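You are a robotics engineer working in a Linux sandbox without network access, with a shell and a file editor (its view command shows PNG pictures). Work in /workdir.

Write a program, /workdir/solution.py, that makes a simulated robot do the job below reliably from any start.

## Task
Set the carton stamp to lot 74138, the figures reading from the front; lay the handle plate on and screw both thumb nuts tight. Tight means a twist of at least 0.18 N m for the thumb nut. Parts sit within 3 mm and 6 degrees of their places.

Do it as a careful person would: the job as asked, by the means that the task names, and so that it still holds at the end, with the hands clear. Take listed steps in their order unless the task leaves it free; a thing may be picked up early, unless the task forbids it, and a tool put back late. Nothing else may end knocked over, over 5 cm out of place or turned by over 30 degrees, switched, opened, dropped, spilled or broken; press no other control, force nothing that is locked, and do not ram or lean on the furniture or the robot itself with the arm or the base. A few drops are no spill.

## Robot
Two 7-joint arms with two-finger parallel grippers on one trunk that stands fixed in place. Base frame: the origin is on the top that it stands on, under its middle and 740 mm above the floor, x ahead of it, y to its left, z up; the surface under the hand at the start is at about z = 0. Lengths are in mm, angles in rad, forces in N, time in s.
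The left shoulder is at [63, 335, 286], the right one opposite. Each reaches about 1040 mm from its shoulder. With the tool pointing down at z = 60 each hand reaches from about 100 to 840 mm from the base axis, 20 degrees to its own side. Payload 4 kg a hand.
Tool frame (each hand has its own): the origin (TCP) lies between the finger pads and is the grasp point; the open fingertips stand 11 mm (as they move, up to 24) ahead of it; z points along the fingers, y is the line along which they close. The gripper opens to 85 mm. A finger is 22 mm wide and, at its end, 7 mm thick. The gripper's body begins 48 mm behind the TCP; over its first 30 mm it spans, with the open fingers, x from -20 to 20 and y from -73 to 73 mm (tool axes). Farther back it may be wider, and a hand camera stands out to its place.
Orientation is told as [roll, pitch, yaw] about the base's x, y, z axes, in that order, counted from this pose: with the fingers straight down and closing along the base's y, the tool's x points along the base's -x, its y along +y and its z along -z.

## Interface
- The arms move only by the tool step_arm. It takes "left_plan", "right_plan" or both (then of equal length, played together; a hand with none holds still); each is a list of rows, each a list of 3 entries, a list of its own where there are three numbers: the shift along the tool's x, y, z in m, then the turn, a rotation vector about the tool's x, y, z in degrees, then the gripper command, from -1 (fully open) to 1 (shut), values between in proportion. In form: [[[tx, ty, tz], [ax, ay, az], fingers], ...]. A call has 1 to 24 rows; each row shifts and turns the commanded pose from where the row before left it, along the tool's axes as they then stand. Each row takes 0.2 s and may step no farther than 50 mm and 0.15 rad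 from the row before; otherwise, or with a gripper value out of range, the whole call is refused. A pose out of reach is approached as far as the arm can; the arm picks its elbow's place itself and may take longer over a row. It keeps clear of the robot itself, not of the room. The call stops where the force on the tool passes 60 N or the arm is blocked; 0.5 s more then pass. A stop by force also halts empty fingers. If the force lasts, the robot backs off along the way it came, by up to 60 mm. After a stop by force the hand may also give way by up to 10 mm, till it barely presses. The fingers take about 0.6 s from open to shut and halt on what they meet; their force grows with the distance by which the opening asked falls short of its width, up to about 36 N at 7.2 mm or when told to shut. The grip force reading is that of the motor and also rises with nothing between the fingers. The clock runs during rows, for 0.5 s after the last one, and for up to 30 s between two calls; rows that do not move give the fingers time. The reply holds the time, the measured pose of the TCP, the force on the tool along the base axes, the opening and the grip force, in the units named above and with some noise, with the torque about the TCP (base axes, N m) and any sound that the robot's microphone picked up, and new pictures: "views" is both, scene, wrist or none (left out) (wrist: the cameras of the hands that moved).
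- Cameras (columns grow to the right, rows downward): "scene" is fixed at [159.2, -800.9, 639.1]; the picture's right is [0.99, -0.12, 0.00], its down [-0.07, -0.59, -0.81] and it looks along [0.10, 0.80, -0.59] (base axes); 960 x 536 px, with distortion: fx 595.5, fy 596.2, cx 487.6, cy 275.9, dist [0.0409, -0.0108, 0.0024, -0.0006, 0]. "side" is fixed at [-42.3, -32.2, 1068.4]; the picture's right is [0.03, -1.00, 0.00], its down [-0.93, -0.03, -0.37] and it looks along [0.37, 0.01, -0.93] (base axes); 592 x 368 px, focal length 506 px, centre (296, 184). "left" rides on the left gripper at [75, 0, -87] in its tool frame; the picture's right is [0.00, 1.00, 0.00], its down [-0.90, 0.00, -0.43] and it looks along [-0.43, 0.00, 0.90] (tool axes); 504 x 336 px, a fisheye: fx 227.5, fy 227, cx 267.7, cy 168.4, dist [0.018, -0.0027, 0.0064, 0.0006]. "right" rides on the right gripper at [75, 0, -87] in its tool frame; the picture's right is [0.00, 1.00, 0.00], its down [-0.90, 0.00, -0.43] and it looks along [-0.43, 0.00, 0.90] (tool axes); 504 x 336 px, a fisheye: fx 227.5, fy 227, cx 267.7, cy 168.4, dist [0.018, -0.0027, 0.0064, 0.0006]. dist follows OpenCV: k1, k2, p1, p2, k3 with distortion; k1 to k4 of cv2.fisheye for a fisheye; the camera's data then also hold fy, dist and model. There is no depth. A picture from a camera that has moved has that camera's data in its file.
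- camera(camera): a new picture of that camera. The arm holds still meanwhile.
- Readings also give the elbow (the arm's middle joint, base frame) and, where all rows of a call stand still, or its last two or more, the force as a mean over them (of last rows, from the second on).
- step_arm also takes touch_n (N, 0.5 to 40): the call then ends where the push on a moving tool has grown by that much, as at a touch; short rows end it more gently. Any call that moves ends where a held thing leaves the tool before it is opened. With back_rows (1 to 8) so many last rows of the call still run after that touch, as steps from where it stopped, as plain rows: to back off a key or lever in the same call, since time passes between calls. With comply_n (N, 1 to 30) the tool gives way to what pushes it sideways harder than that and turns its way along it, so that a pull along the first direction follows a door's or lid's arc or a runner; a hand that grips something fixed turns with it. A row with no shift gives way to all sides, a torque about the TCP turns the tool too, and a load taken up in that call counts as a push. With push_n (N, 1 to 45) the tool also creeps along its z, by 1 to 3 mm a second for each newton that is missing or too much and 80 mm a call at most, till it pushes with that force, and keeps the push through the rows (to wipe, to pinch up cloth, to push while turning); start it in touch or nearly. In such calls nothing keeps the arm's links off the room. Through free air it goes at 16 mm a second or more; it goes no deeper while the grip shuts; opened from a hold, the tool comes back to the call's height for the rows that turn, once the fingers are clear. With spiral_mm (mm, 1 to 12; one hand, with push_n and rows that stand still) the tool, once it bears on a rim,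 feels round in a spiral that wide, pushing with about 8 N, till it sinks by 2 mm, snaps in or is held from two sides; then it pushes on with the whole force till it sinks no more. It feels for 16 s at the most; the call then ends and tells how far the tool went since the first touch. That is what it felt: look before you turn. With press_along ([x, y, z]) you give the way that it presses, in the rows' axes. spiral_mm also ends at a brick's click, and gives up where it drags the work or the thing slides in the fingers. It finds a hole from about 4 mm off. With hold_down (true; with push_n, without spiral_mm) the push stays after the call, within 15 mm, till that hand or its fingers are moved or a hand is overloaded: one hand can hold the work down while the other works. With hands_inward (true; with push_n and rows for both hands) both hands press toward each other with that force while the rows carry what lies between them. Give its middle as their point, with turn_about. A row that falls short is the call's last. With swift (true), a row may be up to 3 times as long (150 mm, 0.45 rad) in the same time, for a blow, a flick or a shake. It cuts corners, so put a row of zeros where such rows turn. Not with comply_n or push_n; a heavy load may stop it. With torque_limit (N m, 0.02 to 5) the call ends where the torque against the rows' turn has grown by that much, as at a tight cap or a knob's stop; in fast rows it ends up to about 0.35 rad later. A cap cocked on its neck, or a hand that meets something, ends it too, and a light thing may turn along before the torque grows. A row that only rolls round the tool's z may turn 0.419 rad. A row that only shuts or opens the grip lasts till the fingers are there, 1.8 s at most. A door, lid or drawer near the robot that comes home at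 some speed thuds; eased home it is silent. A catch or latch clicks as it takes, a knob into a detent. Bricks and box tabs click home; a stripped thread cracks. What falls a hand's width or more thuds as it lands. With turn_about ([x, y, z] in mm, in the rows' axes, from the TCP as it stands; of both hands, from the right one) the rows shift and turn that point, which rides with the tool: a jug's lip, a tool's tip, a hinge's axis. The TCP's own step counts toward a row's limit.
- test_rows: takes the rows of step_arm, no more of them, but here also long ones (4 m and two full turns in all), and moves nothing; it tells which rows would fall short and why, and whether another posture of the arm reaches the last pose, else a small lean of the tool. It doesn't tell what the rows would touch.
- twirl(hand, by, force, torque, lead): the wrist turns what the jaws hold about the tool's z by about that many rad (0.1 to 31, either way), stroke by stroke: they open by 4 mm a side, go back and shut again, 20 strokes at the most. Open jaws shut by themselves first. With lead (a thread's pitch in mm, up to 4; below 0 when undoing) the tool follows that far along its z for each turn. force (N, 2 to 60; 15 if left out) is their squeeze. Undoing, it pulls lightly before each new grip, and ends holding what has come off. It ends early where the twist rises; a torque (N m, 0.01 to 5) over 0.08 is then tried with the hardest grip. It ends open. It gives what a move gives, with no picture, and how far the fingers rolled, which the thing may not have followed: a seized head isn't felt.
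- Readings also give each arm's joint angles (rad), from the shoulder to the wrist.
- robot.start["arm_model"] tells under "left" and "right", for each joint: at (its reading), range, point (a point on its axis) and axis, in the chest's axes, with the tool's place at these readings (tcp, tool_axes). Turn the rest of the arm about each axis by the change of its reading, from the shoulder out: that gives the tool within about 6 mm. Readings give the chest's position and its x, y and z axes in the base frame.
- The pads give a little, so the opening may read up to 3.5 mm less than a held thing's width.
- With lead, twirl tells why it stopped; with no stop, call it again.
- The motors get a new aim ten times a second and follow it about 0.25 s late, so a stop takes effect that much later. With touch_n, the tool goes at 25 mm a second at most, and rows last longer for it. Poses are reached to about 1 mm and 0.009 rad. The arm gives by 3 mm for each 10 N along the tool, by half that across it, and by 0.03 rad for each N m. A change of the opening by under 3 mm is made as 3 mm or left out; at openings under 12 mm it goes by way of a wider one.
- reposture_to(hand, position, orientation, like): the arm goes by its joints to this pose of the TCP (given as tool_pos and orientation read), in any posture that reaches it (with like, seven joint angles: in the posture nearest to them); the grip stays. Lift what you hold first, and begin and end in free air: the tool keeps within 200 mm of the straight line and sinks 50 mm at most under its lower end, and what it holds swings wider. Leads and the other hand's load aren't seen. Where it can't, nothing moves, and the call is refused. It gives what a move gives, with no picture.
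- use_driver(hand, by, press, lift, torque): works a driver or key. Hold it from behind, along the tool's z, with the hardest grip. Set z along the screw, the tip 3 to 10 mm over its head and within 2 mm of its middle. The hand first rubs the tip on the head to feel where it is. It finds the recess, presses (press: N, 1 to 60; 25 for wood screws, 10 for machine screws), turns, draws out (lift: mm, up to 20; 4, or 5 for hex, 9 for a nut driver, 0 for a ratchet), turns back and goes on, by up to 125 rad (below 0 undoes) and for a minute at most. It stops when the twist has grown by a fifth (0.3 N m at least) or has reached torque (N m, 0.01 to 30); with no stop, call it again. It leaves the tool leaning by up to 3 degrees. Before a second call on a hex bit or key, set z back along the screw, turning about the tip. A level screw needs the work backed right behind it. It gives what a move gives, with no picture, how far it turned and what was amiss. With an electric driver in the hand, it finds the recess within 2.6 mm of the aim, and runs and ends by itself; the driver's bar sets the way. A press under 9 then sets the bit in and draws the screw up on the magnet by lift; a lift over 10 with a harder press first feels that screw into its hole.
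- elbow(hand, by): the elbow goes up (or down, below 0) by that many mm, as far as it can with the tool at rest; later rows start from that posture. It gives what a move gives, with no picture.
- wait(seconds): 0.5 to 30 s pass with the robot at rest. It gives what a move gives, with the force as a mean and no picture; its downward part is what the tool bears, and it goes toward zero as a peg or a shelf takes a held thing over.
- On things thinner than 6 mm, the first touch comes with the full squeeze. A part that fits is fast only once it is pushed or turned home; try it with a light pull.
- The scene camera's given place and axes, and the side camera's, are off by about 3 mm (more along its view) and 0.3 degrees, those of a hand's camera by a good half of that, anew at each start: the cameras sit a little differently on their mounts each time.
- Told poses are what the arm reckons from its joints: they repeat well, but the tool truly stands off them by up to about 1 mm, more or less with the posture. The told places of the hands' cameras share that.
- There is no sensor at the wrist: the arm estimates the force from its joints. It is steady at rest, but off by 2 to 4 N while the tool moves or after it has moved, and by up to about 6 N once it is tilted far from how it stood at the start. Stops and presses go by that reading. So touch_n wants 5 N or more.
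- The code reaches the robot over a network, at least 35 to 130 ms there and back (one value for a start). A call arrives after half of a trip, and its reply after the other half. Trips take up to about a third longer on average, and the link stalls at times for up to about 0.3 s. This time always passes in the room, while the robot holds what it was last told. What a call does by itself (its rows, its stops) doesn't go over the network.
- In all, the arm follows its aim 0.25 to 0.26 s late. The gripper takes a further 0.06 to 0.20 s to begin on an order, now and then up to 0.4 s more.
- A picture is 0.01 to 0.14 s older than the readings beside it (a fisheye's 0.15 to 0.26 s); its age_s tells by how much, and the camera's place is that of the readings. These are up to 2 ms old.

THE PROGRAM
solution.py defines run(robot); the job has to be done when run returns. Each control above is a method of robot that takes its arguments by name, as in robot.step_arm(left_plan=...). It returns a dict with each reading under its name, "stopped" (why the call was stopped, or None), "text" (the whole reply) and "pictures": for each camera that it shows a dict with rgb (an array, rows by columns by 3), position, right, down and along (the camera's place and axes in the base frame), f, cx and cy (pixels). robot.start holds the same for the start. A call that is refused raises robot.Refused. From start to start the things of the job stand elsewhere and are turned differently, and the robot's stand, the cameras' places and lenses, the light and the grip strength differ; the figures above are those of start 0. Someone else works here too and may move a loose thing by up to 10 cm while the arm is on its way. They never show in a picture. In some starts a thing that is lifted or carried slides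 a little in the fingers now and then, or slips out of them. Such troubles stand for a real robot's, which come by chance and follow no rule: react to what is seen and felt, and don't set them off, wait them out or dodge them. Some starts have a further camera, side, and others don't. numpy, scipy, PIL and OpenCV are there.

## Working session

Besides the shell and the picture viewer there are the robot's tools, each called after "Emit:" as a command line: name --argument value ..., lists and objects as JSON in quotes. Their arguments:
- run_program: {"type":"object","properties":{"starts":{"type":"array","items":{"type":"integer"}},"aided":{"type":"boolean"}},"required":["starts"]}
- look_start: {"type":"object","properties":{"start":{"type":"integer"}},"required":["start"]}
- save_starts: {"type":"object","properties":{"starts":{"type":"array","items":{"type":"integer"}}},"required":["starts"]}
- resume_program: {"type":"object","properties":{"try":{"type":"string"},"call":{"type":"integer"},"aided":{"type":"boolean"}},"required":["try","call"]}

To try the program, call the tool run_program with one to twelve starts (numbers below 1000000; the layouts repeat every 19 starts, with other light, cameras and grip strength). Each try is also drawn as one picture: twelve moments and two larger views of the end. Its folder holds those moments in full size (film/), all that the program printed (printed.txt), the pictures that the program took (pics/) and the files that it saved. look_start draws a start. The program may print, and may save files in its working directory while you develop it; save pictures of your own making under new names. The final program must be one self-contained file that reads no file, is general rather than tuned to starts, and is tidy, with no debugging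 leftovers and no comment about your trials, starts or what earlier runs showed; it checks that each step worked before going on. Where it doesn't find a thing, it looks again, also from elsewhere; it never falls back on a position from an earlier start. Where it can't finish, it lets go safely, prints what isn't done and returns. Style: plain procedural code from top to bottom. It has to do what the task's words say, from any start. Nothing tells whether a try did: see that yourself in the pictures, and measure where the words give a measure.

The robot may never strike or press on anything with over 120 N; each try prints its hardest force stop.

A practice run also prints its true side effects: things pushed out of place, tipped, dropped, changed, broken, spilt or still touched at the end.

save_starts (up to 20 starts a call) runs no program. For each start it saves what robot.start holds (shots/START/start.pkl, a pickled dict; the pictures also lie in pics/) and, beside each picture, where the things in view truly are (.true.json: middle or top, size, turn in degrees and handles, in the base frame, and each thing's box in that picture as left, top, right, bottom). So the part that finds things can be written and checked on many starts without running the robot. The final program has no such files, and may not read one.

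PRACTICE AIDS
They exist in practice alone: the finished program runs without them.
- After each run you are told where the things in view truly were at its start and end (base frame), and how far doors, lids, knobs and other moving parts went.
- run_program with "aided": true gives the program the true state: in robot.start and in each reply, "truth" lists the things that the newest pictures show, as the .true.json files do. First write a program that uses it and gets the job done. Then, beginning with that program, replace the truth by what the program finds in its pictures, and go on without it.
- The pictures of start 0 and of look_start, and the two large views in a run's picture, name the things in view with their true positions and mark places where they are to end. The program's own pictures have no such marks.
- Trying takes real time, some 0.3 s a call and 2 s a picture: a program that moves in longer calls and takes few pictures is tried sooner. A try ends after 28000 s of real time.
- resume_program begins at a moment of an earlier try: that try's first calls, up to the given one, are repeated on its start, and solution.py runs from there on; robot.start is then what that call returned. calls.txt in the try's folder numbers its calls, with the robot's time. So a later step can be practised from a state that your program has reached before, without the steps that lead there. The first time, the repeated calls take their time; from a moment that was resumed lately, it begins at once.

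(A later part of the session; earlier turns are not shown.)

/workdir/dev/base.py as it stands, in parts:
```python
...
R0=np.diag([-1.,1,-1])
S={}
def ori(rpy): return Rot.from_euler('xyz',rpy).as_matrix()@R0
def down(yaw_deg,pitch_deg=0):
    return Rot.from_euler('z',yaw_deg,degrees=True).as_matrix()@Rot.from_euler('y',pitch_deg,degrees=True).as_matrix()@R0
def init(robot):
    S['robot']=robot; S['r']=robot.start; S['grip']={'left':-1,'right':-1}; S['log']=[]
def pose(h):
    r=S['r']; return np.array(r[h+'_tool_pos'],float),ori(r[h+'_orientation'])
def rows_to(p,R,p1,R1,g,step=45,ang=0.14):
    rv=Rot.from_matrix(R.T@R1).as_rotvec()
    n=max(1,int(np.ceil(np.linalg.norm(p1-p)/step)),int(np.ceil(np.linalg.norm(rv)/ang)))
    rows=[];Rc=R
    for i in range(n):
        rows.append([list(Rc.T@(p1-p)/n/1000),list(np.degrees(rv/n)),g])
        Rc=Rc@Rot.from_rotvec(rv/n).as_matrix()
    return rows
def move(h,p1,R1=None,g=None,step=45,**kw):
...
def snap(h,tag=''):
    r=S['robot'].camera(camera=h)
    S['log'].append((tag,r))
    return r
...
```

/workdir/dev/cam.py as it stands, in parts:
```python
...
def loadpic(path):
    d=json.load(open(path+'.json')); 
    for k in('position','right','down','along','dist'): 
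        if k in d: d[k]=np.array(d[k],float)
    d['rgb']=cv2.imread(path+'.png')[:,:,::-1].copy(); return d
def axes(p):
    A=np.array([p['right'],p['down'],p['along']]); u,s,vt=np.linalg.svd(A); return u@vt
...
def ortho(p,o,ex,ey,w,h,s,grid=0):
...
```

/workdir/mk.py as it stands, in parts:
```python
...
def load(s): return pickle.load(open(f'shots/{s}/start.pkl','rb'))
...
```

View /workdir/v1.png

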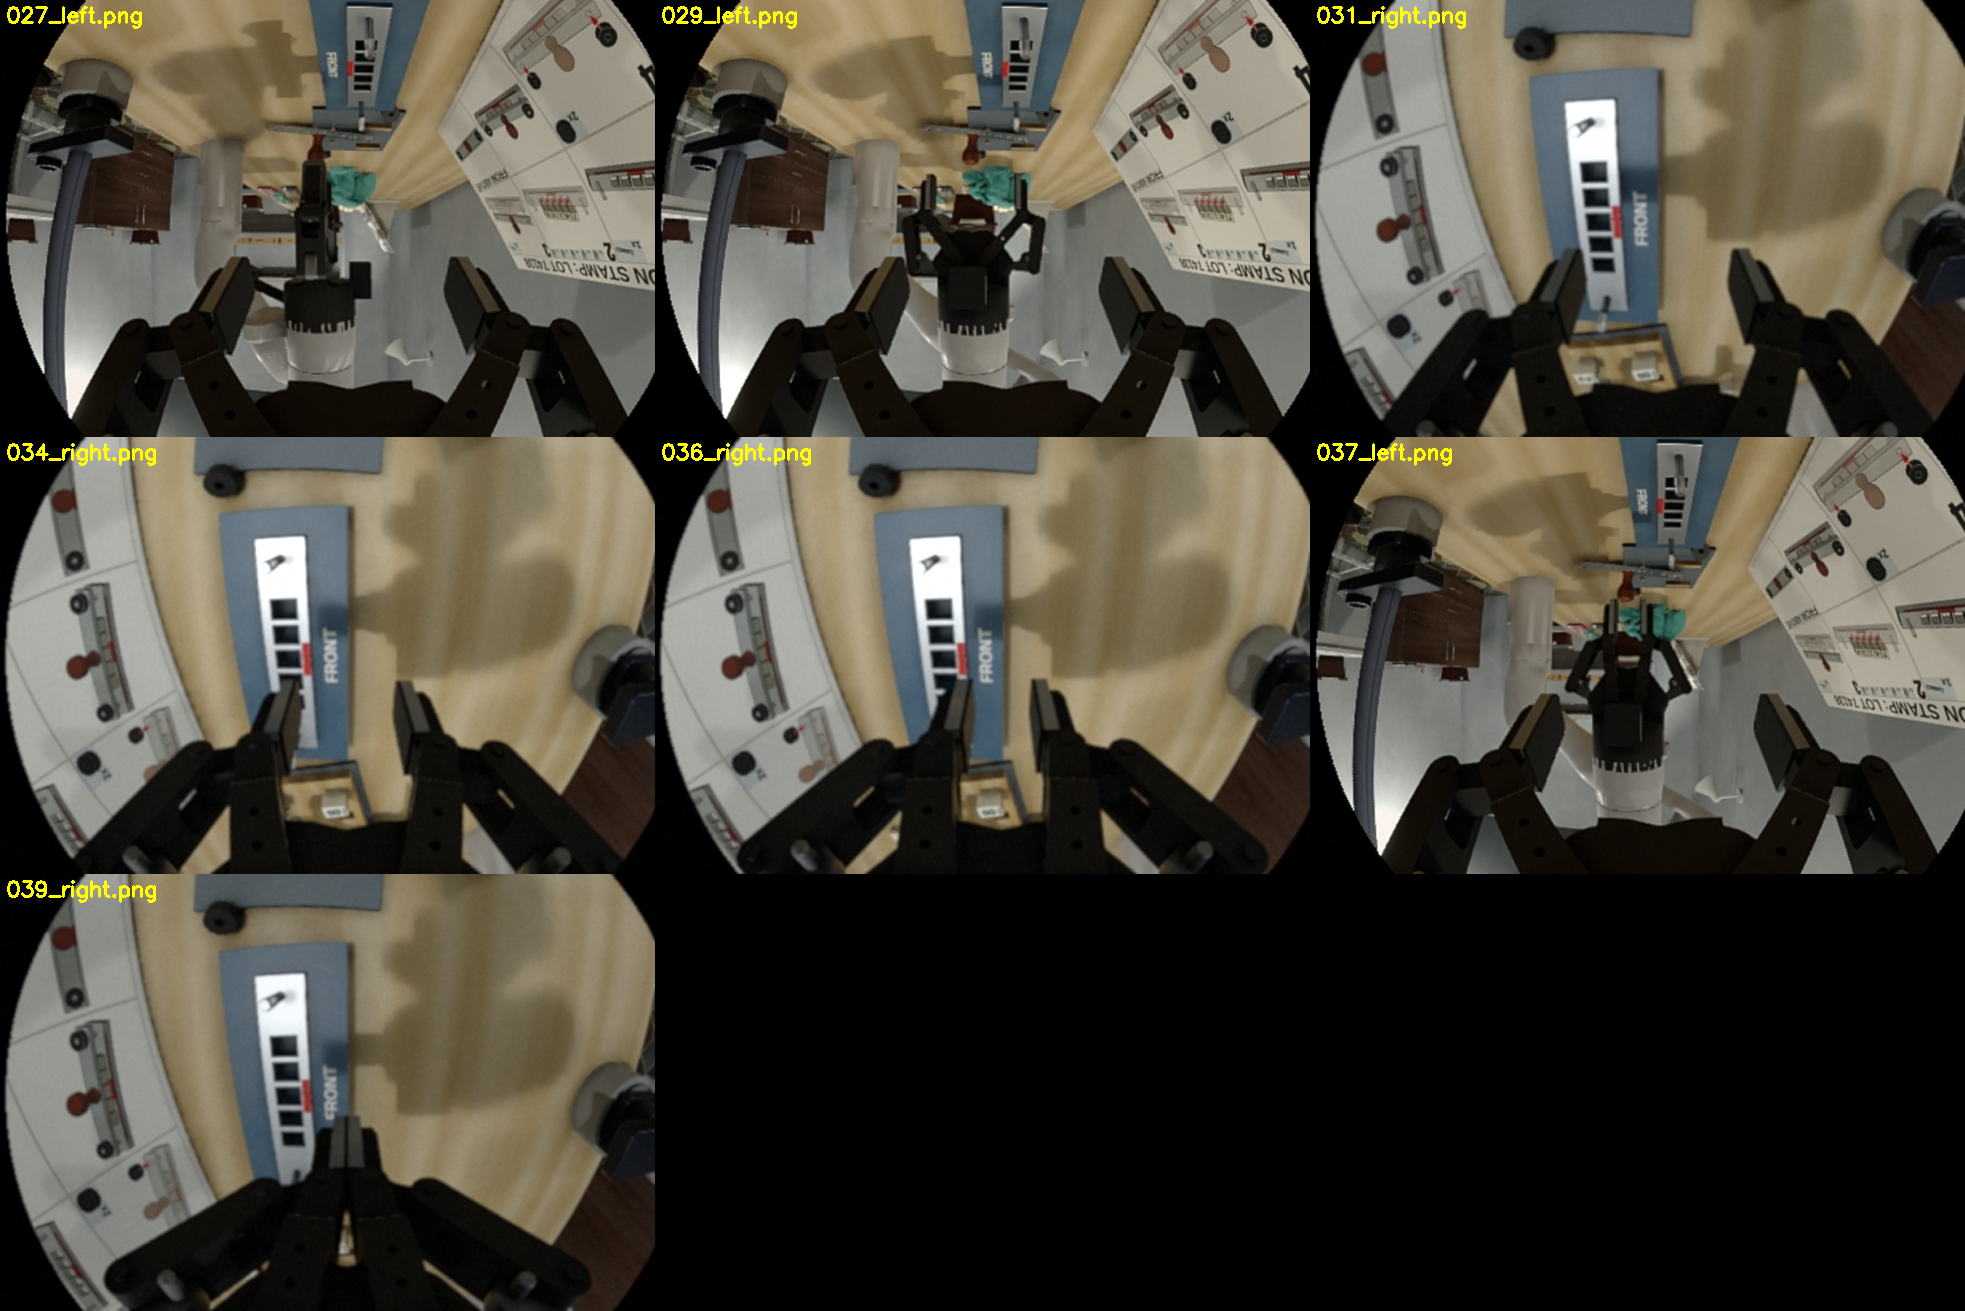

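```bash
cd /workdir; cat > t.py <<'E'
import sys; sys.path.insert(0,'dev')
from cam import *
P='runs/003_start0/pics/'
ims=[]
for n in('027_left','029_left','037_left'):
    p=loadpic(P+n); p['rgb']=(255*(p['rgb']/255.)**0.5).astype(np.uint8); ims.append(ortho(p,[300,-50,150+60],[-1,0,0],[0,0,-1],240,220,2.5,20))
p=loadpic(P+'027_left'); p['rgb']=(255*(p['rgb']/255.)**0.5).astype(np.uint8)
a=ortho(p,[0,0,100],[-1,0,0],[0,0,-1],240,220,2.5,20)
p=loadpic('runs/003_start0/pics/036_right');b=ortho(p,[0,0,60],[0,-1,0],[-1,0,0],240,220,2.5,20)
p=loadpic(P+'027_left');c=ortho(p,[60,-330,100],[-1,0,0],[0,0,-1],240,220,2.5,20)
cv2.imwrite('v1.png',np.vstack([np.hstack(ims),np.hstack([a,b,c])])[:,:,::-1])
E
python3 t.py
cat > t2.py <<'E'
import sys,pickle,numpy as np
from scipy.spatial.transform import Rotation as Rot
st=pickle.load(open('shots/0/start.pkl','rb'))
def fk(h,q):
    m=st['arm_model'][h];R=np.eye(3);t=np.zeros(3);J=[]
    for i in range(7):
        a=np.array(m['axis'][i]);a=a/np.linalg.norm(a);p=np.array(m['point'][i]);J.append((R@a,R@p+t))
        Q=Rot.from_rotvec(a*(q[i]-m['at'][i])).as_matrix();t=t+R@(p-Q@p);R=R@Q
    x=R@np.array(m['tcp'])+t
    Jm=np.array([np.r_[np.cross(a,x-p)/1000,a] for a,p in J]).T
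    return x+st['chest position'],R@np.array(m['tool_axes']).T,Jm,J
np.set_printoptions(precision=2,suppress=True,linewidth=150)
for h,q0,p0,q1,p1 in pickle.load(open('runs/003_start0/traj.pkl','rb')):
    q=np.array(q0);rv=Rot.from_matrix(p1[1]@p0[1].T).as_rotvec()
    for s in np.linspace(0,1,60):
        X=p0[0]+s*(p1[0]-p0[0]);R=Rot.from_rotvec(rv*s).as_matrix()@p0[1]
        for it in range(3):
            x,Rq,J,_=fk(h,q);e=np.r_[(X-x)/1000,Rot.from_matrix(R@Rq.T).as_rotvec()]
            q=q+np.linalg.pinv(J)@e
    print(h,'fkerr',fk(h,q1)[0]-p1[0],'sim',np.array(q1),'minnorm',q)
for h in('left','right'):
    x,R,J,JJ=fk(h,np.zeros(7));print(x,R.T);
    for a,p in JJ:print(a,p)
E
python3 t2.py
```

```text
left fkerr [-0.11 -0.24 -0.02] sim [ 0.17  0.3   0.29  2.09 -0.12  0.76  0.19] minnorm [ 0.18  0.3   0.3   2.09 -0.12  0.77  0.19]
left fkerr [-0.5   0.33  0.02] sim [ 0.47  0.34  0.68  2.1  -0.3   0.8  -1.18] minnorm [ 0.46  0.34  0.66  2.1  -0.29  0.8  -1.19]
left fkerr [ 0.47 -0.53 -0.17] sim [ 1.15  0.71  0.98  2.06  0.14  0.83 -1.92] minnorm [ 1.15  0.71  0.98  2.06  0.15  0.83 -1.93]
left fkerr [-0.26  0.49  0.04] sim [-0.26  0.58  0.46  1.98 -0.79  1.29 -0.38] minnorm [-0.24  0.58  0.47  1.98 -0.8   1.29 -0.37]
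left fkerr [-0.31 -0.05  0.09] sim [ 1.35  0.27  0.88  2.23 -0.31  0.76 -1.84] minnorm [ 0.99  0.22  0.41  2.21 -0.14  0.73 -2.05]
left fkerr [-0.54 -0.59 -0.02] sim [ 1.74  0.4   0.76  2.05 -0.37  0.84 -2.33] minnorm [ 1.76  0.4   0.78  2.05 -0.38  0.84 -2.32]
left fkerr [ 0.6  -0.08  0.15] sim [ 0.85  0.21  0.01  2.53 -1.71  0.39 -0.78] minnorm [ 1.22  0.22  0.45  2.54 -1.66  0.49 -0.81]
left fkerr [0.49 0.64 0.05] sim [-0.63  0.06 -0.15  2.16 -0.48  1.23 -0.86] minnorm [ 0.15  0.04  0.66  2.18 -0.5   1.25 -0.81]
left fkerr [-0.29  0.22 -0.46] sim [-0.35 -0.01 -0.43  1.89 -0.01  1.26 -1.66] minnorm [-0.36 -0.01 -0.45  1.89 -0.01  1.26 -1.65]
right fkerr [ 0.13  0.21 -0.04] sim [-0.52  0.86 -1.67  2.25  0.94  1.22  3.06] minnorm [-0.33  0.31 -1.    2.25  0.39  0.75  3.78]
right fkerr [ 0.21  0.4  -0.13] sim [ 0.3   0.83 -1.43  2.    0.92  1.18  2.59] minnorm [ 0.31  0.8  -1.39  2.    0.88  1.15  2.63]
right fkerr [-0.07 -0.71 -0.5 ] sim [-0.16  0.8  -1.51  2.53  1.85  0.51  1.94] minnorm [-0.16  0.85 -1.55  2.53  1.82  0.57  1.97]
right fkerr [ 0.14 -0.03  0.08] sim [-0.77  0.55 -1.78  2.04  0.56  1.27  1.91] minnorm [-0.77  0.54 -1.78  2.04  0.55  1.27  1.92]
right fkerr [-0.61  0.12 -0.09] sim [ 0.09  0.68 -1.18  1.96  0.74  1.04  1.53] minnorm [ 0.08  0.69 -1.2   1.96  0.75  1.05  1.52]
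left fkerr [-0.2  -0.39  0.1 ] sim [-0.6   0.43 -0.4   2.35 -1.06  1.04 -0.49] minnorm [-0.58  0.42 -0.37  2.35 -1.06  1.06 -0.49]
right fkerr [ 0.31 -0.47 -0.11] sim [ 0.    0.95 -1.53  1.98  1.01  1.3   2.82] minnorm [ 0.    0.95 -1.53  1.98  1.01  1.3   2.82]
[  59.86  328.68 1330.38] [[-1. -0. -0.]
 [ 0. -1.  0.]
 [-0.  0.  1.]]
[ 0.  0. -1.] [  60.   330.  -128.3]
[-0.  1.  0.] [ 59.99 335.32   0.  ]
[0. 0. 1.] [ 59.96 341.72 210.37]
[ 0.  1. -0.] [ 59.95 335.33 420.78]
[-0.  0.  1.] [ 59.91 329.02 629.24]
[ 0.  1. -0.] [ 59.9  328.8  735.18]
[-0.  0.  1.] [ 59.94 328.65 902.68]
[  59.94 -328.56 1330.36] [[-1.  0. -0.]
 [-0. -1.  0.]
 [-0.  0.  1.]]
[0. 0. 1.] [  60.  -330.  -128.3]
[-0.  1.  0.] [  59.99 -335.42    0.  ]
[-0. -0. -1.] [  60.01 -341.73  210.44]
[ 0.  1. -0.] [  60.04 -335.38  420.8 ]
[ 0. -0. -1.] [  60.02 -328.99  629.2 ]
[ 0.  1. -0.] [  60.02 -328.77  735.16]
[ 0. -0. -1.] [  60.07 -328.6   902.66]
```

View /workdir/v1.png

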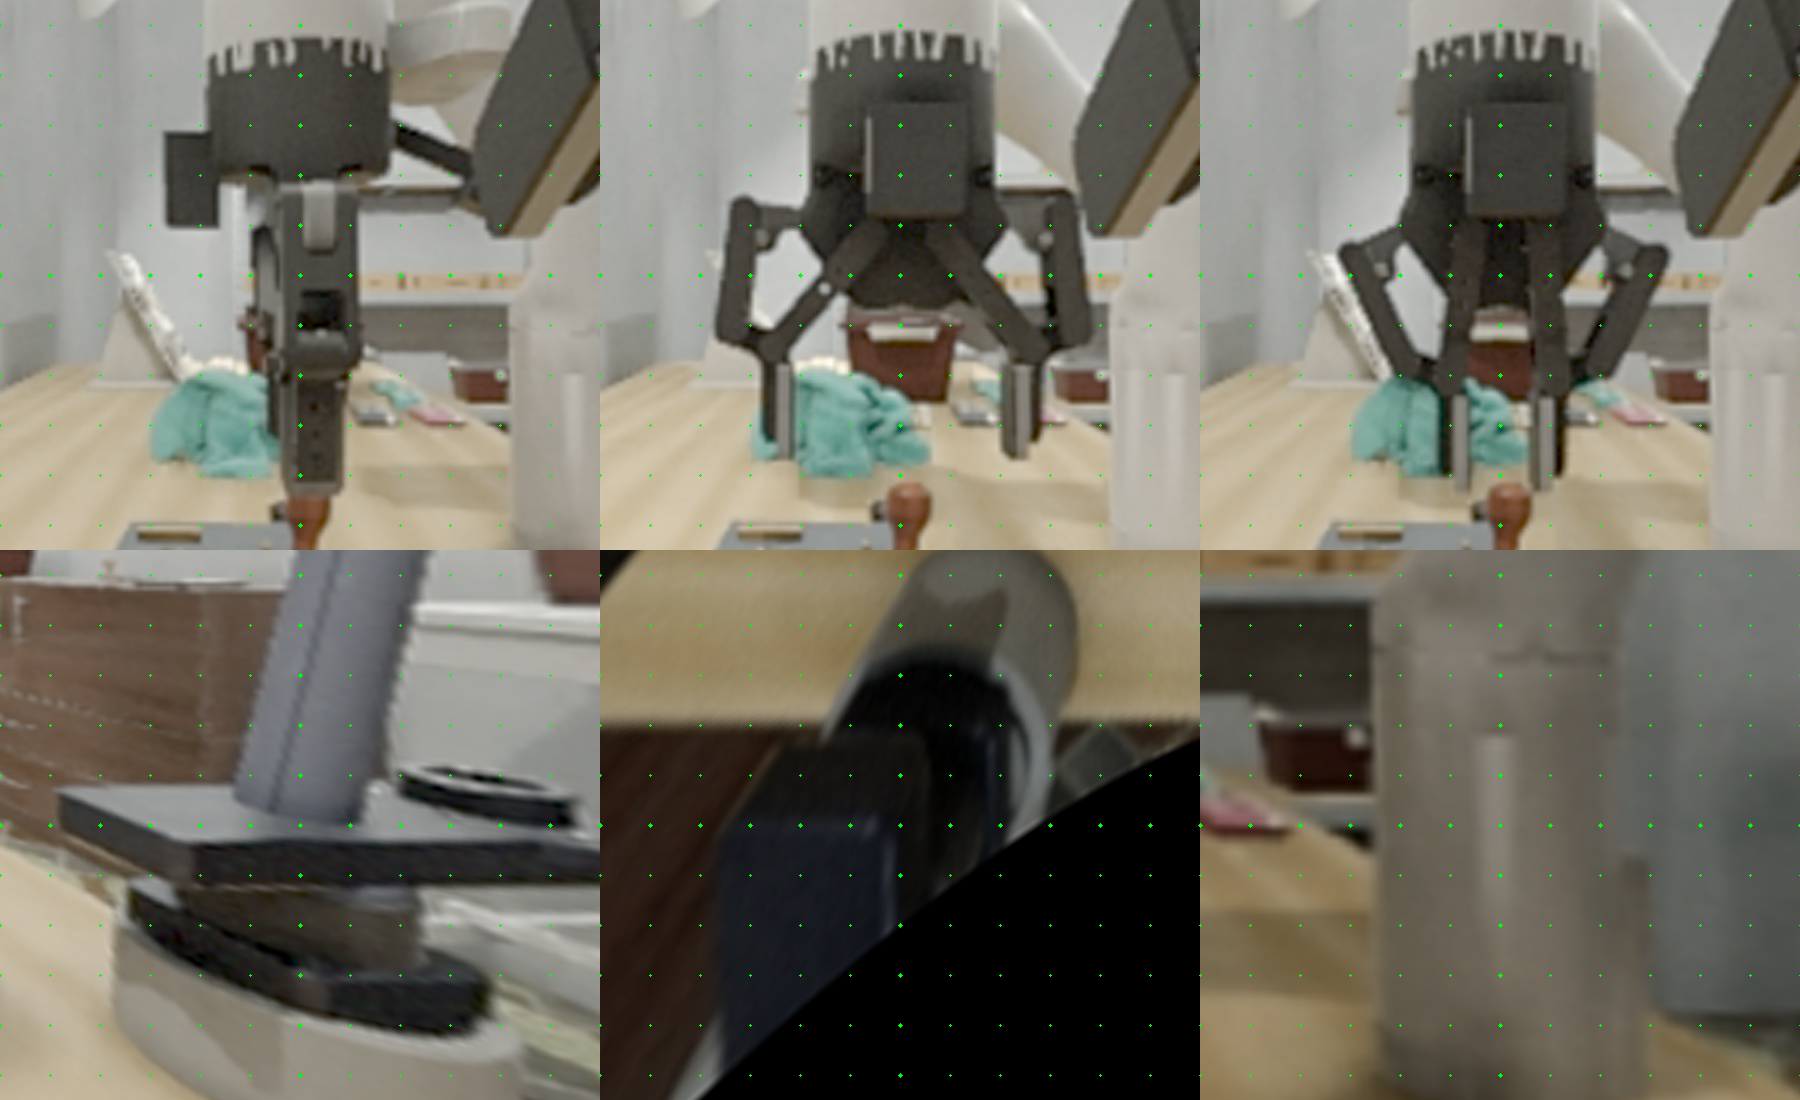

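```bash
cd /workdir; cat > t.py <<'E'
import sys; sys.path.insert(0,'dev')
from cam import *
from base import ori
from scipy.spatial.transform import Rotation as Rot
np.set_printoptions(precision=2,suppress=True,linewidth=150)
ims=[]
for s in range(19):
    st=pickle.load(open(f'shots/{s}/start.pkl','rb'))
    for h in('left','right'):
        p=st['pictures'][h];R=ori(st[h+'_orientation'])
        A=axes(p)@R
        if s<8: print(s,h,R.T@(p['position']-st[h+'_tool_pos']),A[2],np.degrees(np.arctan2(-A[2,0],A[2,2])).round(2),p['f'],p['cx'],p['cy'])
        c=p['rgb'][185:245,150:205]
        c=(255*(c/255.)**0.6).astype(np.uint8)
        c=cv2.resize(c,None,fx=3.4,fy=3.4,interpolation=cv2.INTER_CUBIC); c[45,::3]=(0,255,0); c[::3,140]=(0,255,0)
        ims.append(c)
ims+= [ims[0]*0]*2
cv2.imwrite('v1.png',np.vstack([np.hstack(ims[i:i+10]) for i in range(0,40,10)])[:,:,::-1])
E
python3 t.py
```

```text
0 left [ 75.3   -0.01 -86.9 ] [-0.43  0.    0.9 ] 25.56 227.5 267.7 168.4
0 right [ 73.73  -0.2  -87.45] [-0.43  0.    0.9 ] 25.48 227.5 267.7 168.4
1 left [ 75.1   0.2 -86.9] [-0.43  0.    0.9 ] 25.56 227.5 267.7 168.4
1 right [ 74.4  -1.1 -87.4] [-0.43 -0.    0.9 ] 25.53 227.5 267.7 168.4
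2 left [ 75.1   -0.15 -86.9 ] [-0.43  0.    0.9 ] 25.37 227.5 267.7 168.4
2 right [ 73.93  -0.13 -87.25] [-0.43 -0.    0.9 ] 25.35 227.5 267.7 168.4
3 left [ 75.13   0.2  -87.05] [-0.43  0.    0.9 ] 25.54 227.5 267.7 168.4
3 right [ 74.6   0.5 -87.1] [-0.43  0.    0.9 ] 25.56 227.5 267.7 168.4
4 left [ 74.8    0.03 -87.2 ] [-0.43  0.    0.9 ] 25.44 227.5 267.7 168.4
4 right [ 75.5  -1.1 -87.4] [-0.43  0.    0.9 ] 25.42 227.5 267.7 168.4
5 left [ 75.07  -0.2  -86.75] [-0.43 -0.    0.9 ] 25.54 227.5 267.7 168.4
5 right [ 76.4    0.12 -87.5 ] [-0.43 -0.    0.9 ] 25.5 227.5 267.7 168.4
6 left [ 75.     0.03 -87.  ] [-0.43  0.    0.9 ] 25.4 227.5 267.7 168.4
6 right [ 74.1   -0.55 -87.4 ] [-0.43  0.    0.9 ] 25.49 227.5 267.7 168.4
7 left [ 75.2  -0.2 -86.9] [-0.43 -0.    0.9 ] 25.49 227.5 267.7 168.4
7 right [ 76.     0.13 -87.4 ] [-0.43 -0.    0.9 ] 25.49 227.5 267.7 168.4
```

View /workdir/v1.png

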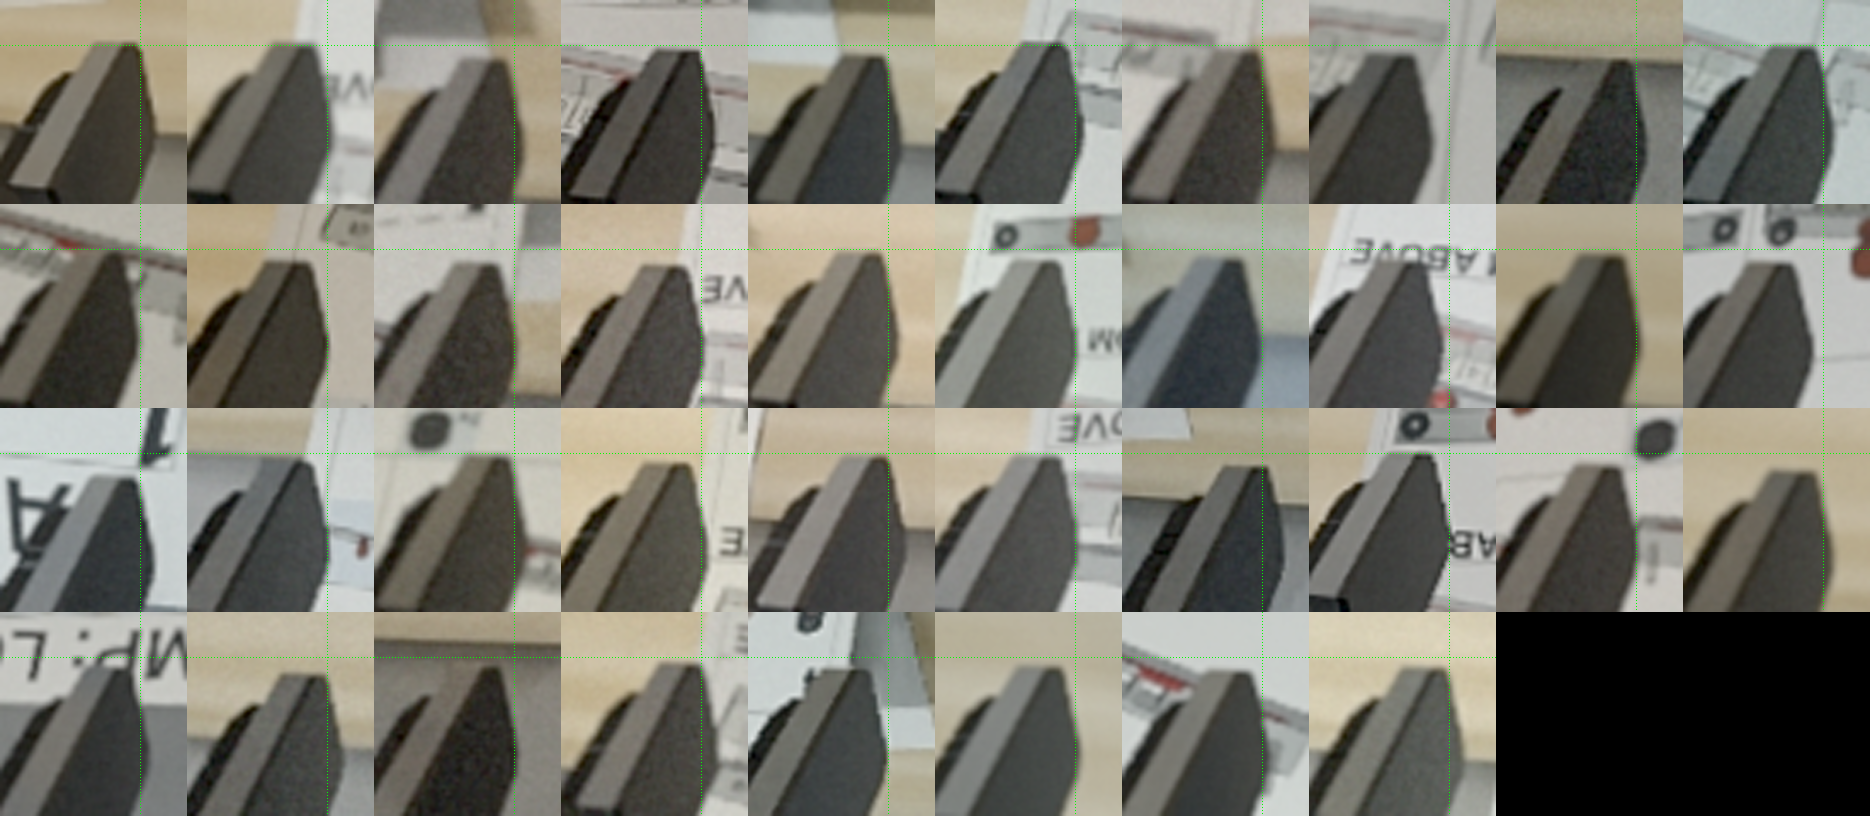

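```bash
cd /workdir; cat > dev/e3.py <<'E'
import time
def rpy(R): return list(Rot.from_matrix(R@R0).as_euler('xyz'))
def run(robot):
    init(robot)
    np.set_printoptions(precision=2,suppress=True,linewidth=150)
    t0=time.time()
    def T(): return 'sim %.1f real %.1f'%(S['r']['time'],time.time()-t0)
    def camoff(h):
        p=snap(h)['pictures'][h];x,R=pose(h);A=np.array([p['right'],p['down'],p['along']])@R
        print('cam',h,R.T@(p['position']-x),(A*1000).ravel(),T())
    h='right'
    for tgt,R in(([230,-20,120],down(0)),([230,-100,100],down(60)),([200,50,100],down(-90))):
        move(h,tgt,R); camoff(h)
        for i in range(2):
            S['r']=robot.step_arm(right_plan=[[[0,0,0],[0,0,0],-1]]);print(' zero',pose(h)[0]-tgt,T())
        for i in range(3):
            p,Rc=pose(h);S['r']=robot.step_arm(right_plan=rows_to(p,Rc,np.array(tgt,float),R,-1));p,Rc=pose(h)
            print(' fix',p-tgt,np.degrees(Rot.from_matrix(Rc@R.T).as_rotvec()),T())
        for i in range(4):
            p,Rc=pose(h);S['r']=robot.step_arm(right_plan=[[list(Rc.T@[0.0003,0,0]),[0,0,0],-1]]);print(' +0.3',pose(h)[0]-p)
    move(h,[200,0,45],down(-90),g=0.4)
    for tn in (5,8):
        r=move(h,[200,0,10],down(-90),step=3,touch_n=tn);print(r['stopped'],pose(h)[0],r['right_finger_gap'],T())
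        S['r']=r=robot.wait(seconds=0.5);print(r['right_contact_force'],pose(h)[0])
        move(h,[200,0,45],down(-90))
    r=move(h,[200,0,10],down(-90),step=20,touch_n=6);print(r['text'],T())
    move(h,[250,0,200],down(-90))
    # park
    import sys
    for hh,q,pos,ori_ in (('left',[0,-0.25,0,0.9,0,1.2,-1.5],None,None),('right',[0,-0.25,0,0.9,0,1.2,1.5],None,None)):
        m=robot.start['arm_model'][hh];R=np.eye(3);t=np.zeros(3)
        for i in range(7):
            a=np.array(m['axis'][i]);a=a/np.linalg.norm(a);p=np.array(m['point'][i])
            Q=Rot.from_rotvec(a*(q[i]-m['at'][i])).as_matrix();t=t+R@(p-Q@p);R=R@Q
        x=R@np.array(m['tcp'])+t+robot.start['chest position'];Rt=R@np.array(m['tool_axes']).T
        try:
            S['r']=robot.reposture_to(hand=hh,position=list(x),orientation=rpy(Rt),like=q)
            print(x,S['r'][hh+'_tool_pos'],S['r'][hh+'_joint angles'],S['r']['stopped'],T())
        except robot.Refused as e: print('refused',e)
    for q in([1,0,0,2,0,1,2.9],[1,0,0,2,0,1,-2.9]):
      try:
        S['r']=robot.reposture_to(hand='left',position=[300,50,150],orientation=rpy(down(-10 if q[6]<0 else 60)),like=q);print(S['r']['left_joint angles'],S['r']['left_tool_pos'],T())
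      except robot.Refused as e: print('refused',e)
      camoff('left')
E
cat dev/base.py dev/e3.py > solution.py
```

```text
(no output)
```

Emit:
run_program --starts '[0]' --aided true

```text
start 0: the program ran to its end; ended at 76 s after 48 calls; force stops 0; side effects: none; picture: runs/004_start0/film.png
truly, at the start (base frame, mm): figure seven type middle [452.0, 289.0, 10.0], turned 23.0 degrees; figure four type middle [372.0, 218.0, 31.0], turned -78.0 degrees; figure one type middle [310.0, 402.0, 13.0], turned 21.0 degrees; figure three type middle [217.0, 259.0, 10.0], turned 177.0 degrees; figure eight type middle [314.0, 154.0, 31.0], turned -78.0 degrees; handle plate middle [275.0, -249.0, 43.0], turned 172.0 degrees; thumb nut middle [279.0, -382.0, 11.0], turned -65.0 degrees; thumb nut middle [396.0, -166.0, 12.0], turned -125.0 degrees; stamp leaflet middle [575.0, -35.0, 133.0], turned -85.0 degrees; figure zero type middle [352.0, 316.0, 31.0], turned -78.0 degrees; type holder middle [348.0, -20.0, 41.0], turned -90.0 degrees; setting cradle middle [348.0, -20.0, 12.0], turned -90.0 degrees; figure two type middle [383.0, 169.0, 31.0], turned -78.0 degrees; type rack middle [333.0, 235.0, 11.0], turned -78.0 degrees; stamp parts board middle [342.0, -274.0, 9.0], turned -95.0 degrees; figure five type middle [293.0, 252.0, 31.0], turned -78.0 degrees
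truly, at the end (base frame, mm): figure seven type middle [452.0, 289.0, 10.0], turned 23.0 degrees; figure four type middle [372.0, 218.0, 31.0], turned -78.0 degrees; figure one type middle [310.0, 402.0, 13.0], turned 21.0 degrees; figure three type middle [217.0, 259.0, 10.0], turned 177.0 degrees; figure eight type middle [314.0, 154.0, 31.0], turned -78.0 degrees; handle plate middle [275.0, -249.0, 43.0], turned 172.0 degrees; thumb nut middle [279.0, -382.0, 11.0], turned -65.0 degrees; thumb nut middle [396.0, -166.0, 12.0], turned -125.0 degrees; type holder middle [348.0, -20.0, 41.0], turned -90.0 degrees; setting cradle middle [348.0, -20.0, 12.0], turned -90.0 degrees; figure two type middle [383.0, 169.0, 31.0], turned -78.0 degrees; figure five type middle [293.0, 252.0, 31.0], turned -78.0 degrees; type rack middle [333.0, 235.0, 11.0], turned -78.0 degrees; stamp leaflet middle [575.0, -35.0, 133.0], turned -85.0 degrees; figure zero type middle [352.0, 316.0, 31.0], turned -78.0 degrees; stamp parts board middle [342.0, -274.0, 9.0], turned -95.0 degrees
 0.628, -0.073, 2.149, 0.119, 0.37, 0.291] [0.3, 0.0, 3.0]
stopped in row 9 (right hand): the force on the tool changed by as much as was asked; the commanded pose now lies on the row's line, as far along as the tool got [200.3  -0.4  24.1] 25.7 sim 36.8 real 42.6
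[0.2, 0.2, 2.0] [200.4  -0.2  24.1]
move right [200   0  45] err [0.2 0.5 0.1] [ 0.11 -0.11 -0.3 ] [1.103, 0.574, -0.084, 2.138, 0.11, 0.433, 0.29] [0.3, 0.3, -0.1]
stopped stopped in row 2 (right hand): the force on the tool changed by as much as was asked; the commanded pose now lies on the row's line, as far along as the tool got
move right [200   0  10] err [-0.2 -0.8 13.9] [-0.11 -0.    0.1 ] [1.11, 0.628, -0.075, 2.15, 0.124, 0.37, 0.286] [-1.6, 0.9, 3.1]
time: 40.3
left_tool_pos: [523.7, 344.8, 265.1]
left_orientation: [0.001, 0.0, 0.0]
left_contact_force: [-0.1, -0.1, 0.1]
left_ft_torque: [0.01, -0.02, 0.01]
left_finger_gap: 85.3
left_grasp_force: 0.1
left_joint angles: [0.49, 0.476, 0.813, 1.506, -0.351, 1.309, -2.786]
left_elbow: [236.8, 244.0, 658.0]
right_tool_pos: [199.8, -0.8, 23.9]
right_orientation: [0.0, -0.002, -1.569]
right_contact_force: [-1.6, 0.9, 3.1]
right_ft_torque: [-0.38, -0.35, 0.11]
right_finger_gap: 25.7
right_grasp_force: 0.1
right_joint angles: [1.11, 0.628, -0.075, 2.15, 0.124, 0.37, 0.286]
right_elbow: [174.0, -111.0, 627.1]
right joints allow a turn about the tool's z of: [4.363, -3.84]
chest position: [-0.1, -0.0, 285.7]
chest axes: [[1.0, 0.0, 0.0], [0.0, 1.0, 0.0], [0.0, 0.0, 1.0]]
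stopped in row 2 (right hand): the force on the tool changed by as much as was asked; the commanded pose now lies on the row's line, as far along as the tool got sim 40.3 real 46.6
move right [250   0 200] err [ 0.2  0.8 -0.2] [ 0.    0.   -0.01] [0.918, 0.304, -0.162, 1.874, 0.059, 0.967, 0.464] [-2.3, 0.0, -0.8]
[443.48 328.59 858.36] [443.2, 328.4, 858.4] [-0.005, -0.246, -0.003, 0.89, -0.002, 1.211, -1.499] None sim 46.3 real 51.6
[ 443.55 -328.63  858.34] [443.0, -328.8, 858.8] [-0.005, -0.246, -0.002, 0.89, -0.003, 1.21, 1.501] None sim 50.0 real 57.1
[1.676, 0.564, 1.171, 2.026, -0.634, 0.976, 1.913] [299.4, 49.8, 149.5] sim 60.6 real 66.7
cam left [ 74.87   0.09 -87.25] [   0.94 1000.02    0.5  -902.9     1.15 -429.9  -429.91    0.    902.86] sim 60.6 real 68.3
[1.73, 0.649, 1.311, 2.026, -0.731, 1.058, -3.032] [300.2, 50.2, 150.2] sim 75.6 real 80.4
cam left [ 75.42   0.32 -86.7 ] [   1.69 1000.      0.1  -902.44    1.56 -430.8  -430.68    0.59  902.5 ] sim 75.6 real 82.0
```

```bash
cd /workdir; cat runs/004_start0/printed.txt | cut -c1-220
```

```text
move right [230 -20 120] err [-0.9 -1.  -0.1] [ 0.   -0.11  0.06] [0.628, 0.456, -0.585, 2.075, 0.382, 0.716, 1.684] [0.4, -0.4, -0.9]
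cam right [ 73.53  -0.13 -87.35] [   1.7  1000.      0.9  -902.57    2.   -430.5  -430.5    -0.13  902.56] sim 2.1 real 3.6
 zero [-0.4 -1.2  0.1] sim 2.9 real 4.4
 zero [-0.4 -1.2  0.1] sim 3.7 real 5.0
 fix [-0.2  0.4  0.2] [ 0.   -0.11  0.06] sim 4.4 real 5.7
 fix [0.9 0.1 0.1] [0.11 0.52 0.11] sim 5.2 real 6.3
 fix [-0.1  0.2 -0.1] [ 0.   -0.11  0.11] sim 5.9 real 7.9
 +0.3 [ 0.1 -0.1  0. ]
 +0.3 [0. 0. 0.]
 +0.3 [0. 0. 0.]
 +0.3 [1.1 0.1 0. ]
move right [ 230 -100  100] err [-0.3  0.1  0.4] [-0.06 -0.1  -0.3 ] [0.276, 0.473, -0.86, 2.292, 0.635, 0.625, 2.567] [-1.0, 1.8, -0.6]
cam right [ 74.82  -1.16 -87.3 ] [   1.15 1000.01    1.3  -902.76    1.61 -430.1  -430.17   -0.6   902.8 ] sim 11.1 real 14.5
 zero [-0.3  0.3  0.4] sim 11.9 real 15.3
 zero [-0.2  0.3  0.4] sim 12.6 real 16.0
 fix [-0.4 -0.6 -1. ] [-0.21 -0.14  0.1 ] sim 13.3 real 16.7
 fix [-0.2  0.1  0.2] [-0.11 -0.2   0.1 ] sim 14.1 real 17.4
 fix [-0.1  0.2  0.2] [0.51 0.3  0.1 ] sim 14.8 real 18.0
 +0.3 [ 0.  -0.1 -0.1]
 +0.3 [1.1 0.2 0. ]
 +0.3 [-0.1  0.   0. ]
 +0.3 [0. 0. 0.]
move right [200  50 100] err [ 0.7 -0.7 -0.8] [-0.29  0.   -0.13] [1.147, 0.518, -0.093, 1.937, 0.075, 0.695, 0.284] [-0.2, -0.8, 0.0]
cam right [ 75.17   1.43 -87.68] [   2.5  1000.     -0.61 -901.97    2.08 -431.7  -431.69    1.56  901.97] sim 22.2 real 27.7
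 zero [ 0.7 -0.8 -0.8] sim 23.0 real 28.7
 zero [ 0.7 -0.8 -0.7] sim 23.7 real 29.6
 fix [ 0.5  0.4 -0.2] [ 0.11 -0.   -0.3 ] sim 24.5 real 30.5
 fix [0.6 0.5 0.6] [ 0.11 -0.11  0.22] sim 25.2 real 31.3
 fix [-0.7 -0.8 -0.1] [ 0.    0.   -0.41] sim 25.9 real 32.0
 +0.3 [0.  0.  0.1]
 +0.3 [ 0.9  0.  -0.2]
 +0.3 [-0.1 -0.1 -0.1]
 +0.3 [0.  0.1 0.1]
move right [200   0  45] err [ 0.8 -0.1  0.6] [0.  0.  0.1] [1.103, 0.572, -0.082, 2.136, 0.106, 0.436, 0.304] [-0.9, 1.8, 0.0]
stopped stopped in row 9 (right hand): the force on the tool changed by as much as was asked; the commanded pose now lies on the row's line, as far along as the tool got
move right [200   0  10] err [ 0.  -0.9 14.1] [-0.11 -0.    0.1 ] [1.114, 0.627, -0.07, 2.15, 0.115, 0.368, 0.293] [-2.2, -0.4, 1.6]
stopped in row 9 (right hand): the force on the tool changed by as much as was asked; the commanded pose now lies on the row's line, as far along as the tool got [200.   -0.9  24.1] 25.7 sim 32.7 real 38.6
[-1.8, -0.4, 1.4] [200.1  -0.6  24.1]
move right [200   0  45] err [-0.8  0.6  0.1] [0.  0.  0.1] [1.107, 0.574, -0.084, 2.138, 0.11, 0.433, 0.297] [-0.2, 1.1, -1.2]
stopped stopped in row 9 (right hand): the force on the tool changed by as much as was asked; the commanded pose now lies on the row's line, as far along as the tool got
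move right [200   0  10] err [ 0.3 -0.4 14.1] [0.  0.  0.1] [1.112, 0.628, -0.073, 2.149, 0.119, 0.37, 0.291] [0.3, 0.0, 3.0]
stopped in row 9 (right hand): the force on the tool changed by as much as was asked; the commanded pose now lies on the row's line, as far along as the tool got [200.3  -0.4  24.1] 25.7 sim 36.8 real 42.6
[0.2, 0.2, 2.0] [200.4  -0.2  24.1]
move right [200   0  45] err [0.2 0.5 0.1] [ 0.11 -0.11 -0.3 ] [1.103, 0.574, -0.084, 2.138, 0.11, 0.433, 0.29] [0.3, 0.3, -0.1]
stopped stopped in row 2 (right hand): the force on the tool changed by as much as was asked; the commanded pose now lies on the row's line, as far along as the tool got
move right [200   0  10] err [-0.2 -0.8 13.9] [-0.11 -0.    0.1 ] [1.11, 0.628, -0.075, 2.15, 0.124, 0.37, 0.286] [-1.6, 0.9, 3.1]
time: 40.3
left_tool_pos: [523.7, 344.8, 265.1]
left_orientation: [0.001, 0.0, 0.0]
left_contact_force: [-0.1, -0.1, 0.1]
left_ft_torque: [0.01, -0.02, 0.01]
left_finger_gap: 85.3
left_grasp_force: 0.1
left_joint angles: [0.49, 0.476, 0.813, 1.506, -0.351, 1.309, -2.786]
left_elbow: [236.8, 244.0, 658.0]
right_tool_pos: [199.8, -0.8, 23.9]
right_orientation: [0.0, -0.002, -1.569]
right_contact_force: [-1.6, 0.9, 3.1]
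right_ft_torque: [-0.38, -0.35, 0.11]
right_finger_gap: 25.7
right_grasp_force: 0.1
right_joint angles: [1.11, 0.628, -0.075, 2.15, 0.124, 0.37, 0.286]
right_elbow: [174.0, -111.0, 627.1]
right joints allow a turn about the tool's z of: [4.363, -3.84]
chest position: [-0.1, -0.0, 285.7]
chest axes: [[1.0, 0.0, 0.0], [0.0, 1.0, 0.0], [0.0, 0.0, 1.0]]
stopped in row 2 (right hand): the force on the tool changed by as much as was asked; the commanded pose now lies on the row's line, as far along as the tool got sim 40.3 real 46.6
move right [250   0 200] err [ 0.2  0.8 -0.2] [ 0.    0.   -0.01] [0.918, 0.304, -0.162, 1.874, 0.059, 0.967, 0.464] [-2.3, 0.0, -0.8]
[443.48 328.59 858.36] [443.2, 328.4, 858.4] [-0.005, -0.246, -0.003, 0.89, -0.002, 1.211, -1.499] None sim 46.3 real 51.6
[ 443.55 -328.63  858.34] [443.0, -328.8, 858.8] [-0.005, -0.246, -0.002, 0.89, -0.003, 1.21, 1.501] None sim 50.0 real 57.1
[1.676, 0.564, 1.171, 2.026, -0.634, 0.976, 1.913] [299.4, 49.8, 149.5] sim 60.6 real 66.7
cam left [ 74.87   0.09 -87.25] [   0.94 1000.02    0.5  -902.9     1.15 -429.9  -429.91    0.    902.86] sim 60.6 real 68.3
[1.73, 0.649, 1.311, 2.026, -0.731, 1.058, -3.032] [300.2, 50.2, 150.2] sim 75.6 real 80.4
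cam left [ 75.42   0.32 -86.7 ] [   1.69 1000.      0.1  -902.44    1.56 -430.8  -430.68    0.59  902.5 ] sim 75.6 real 82.0
```

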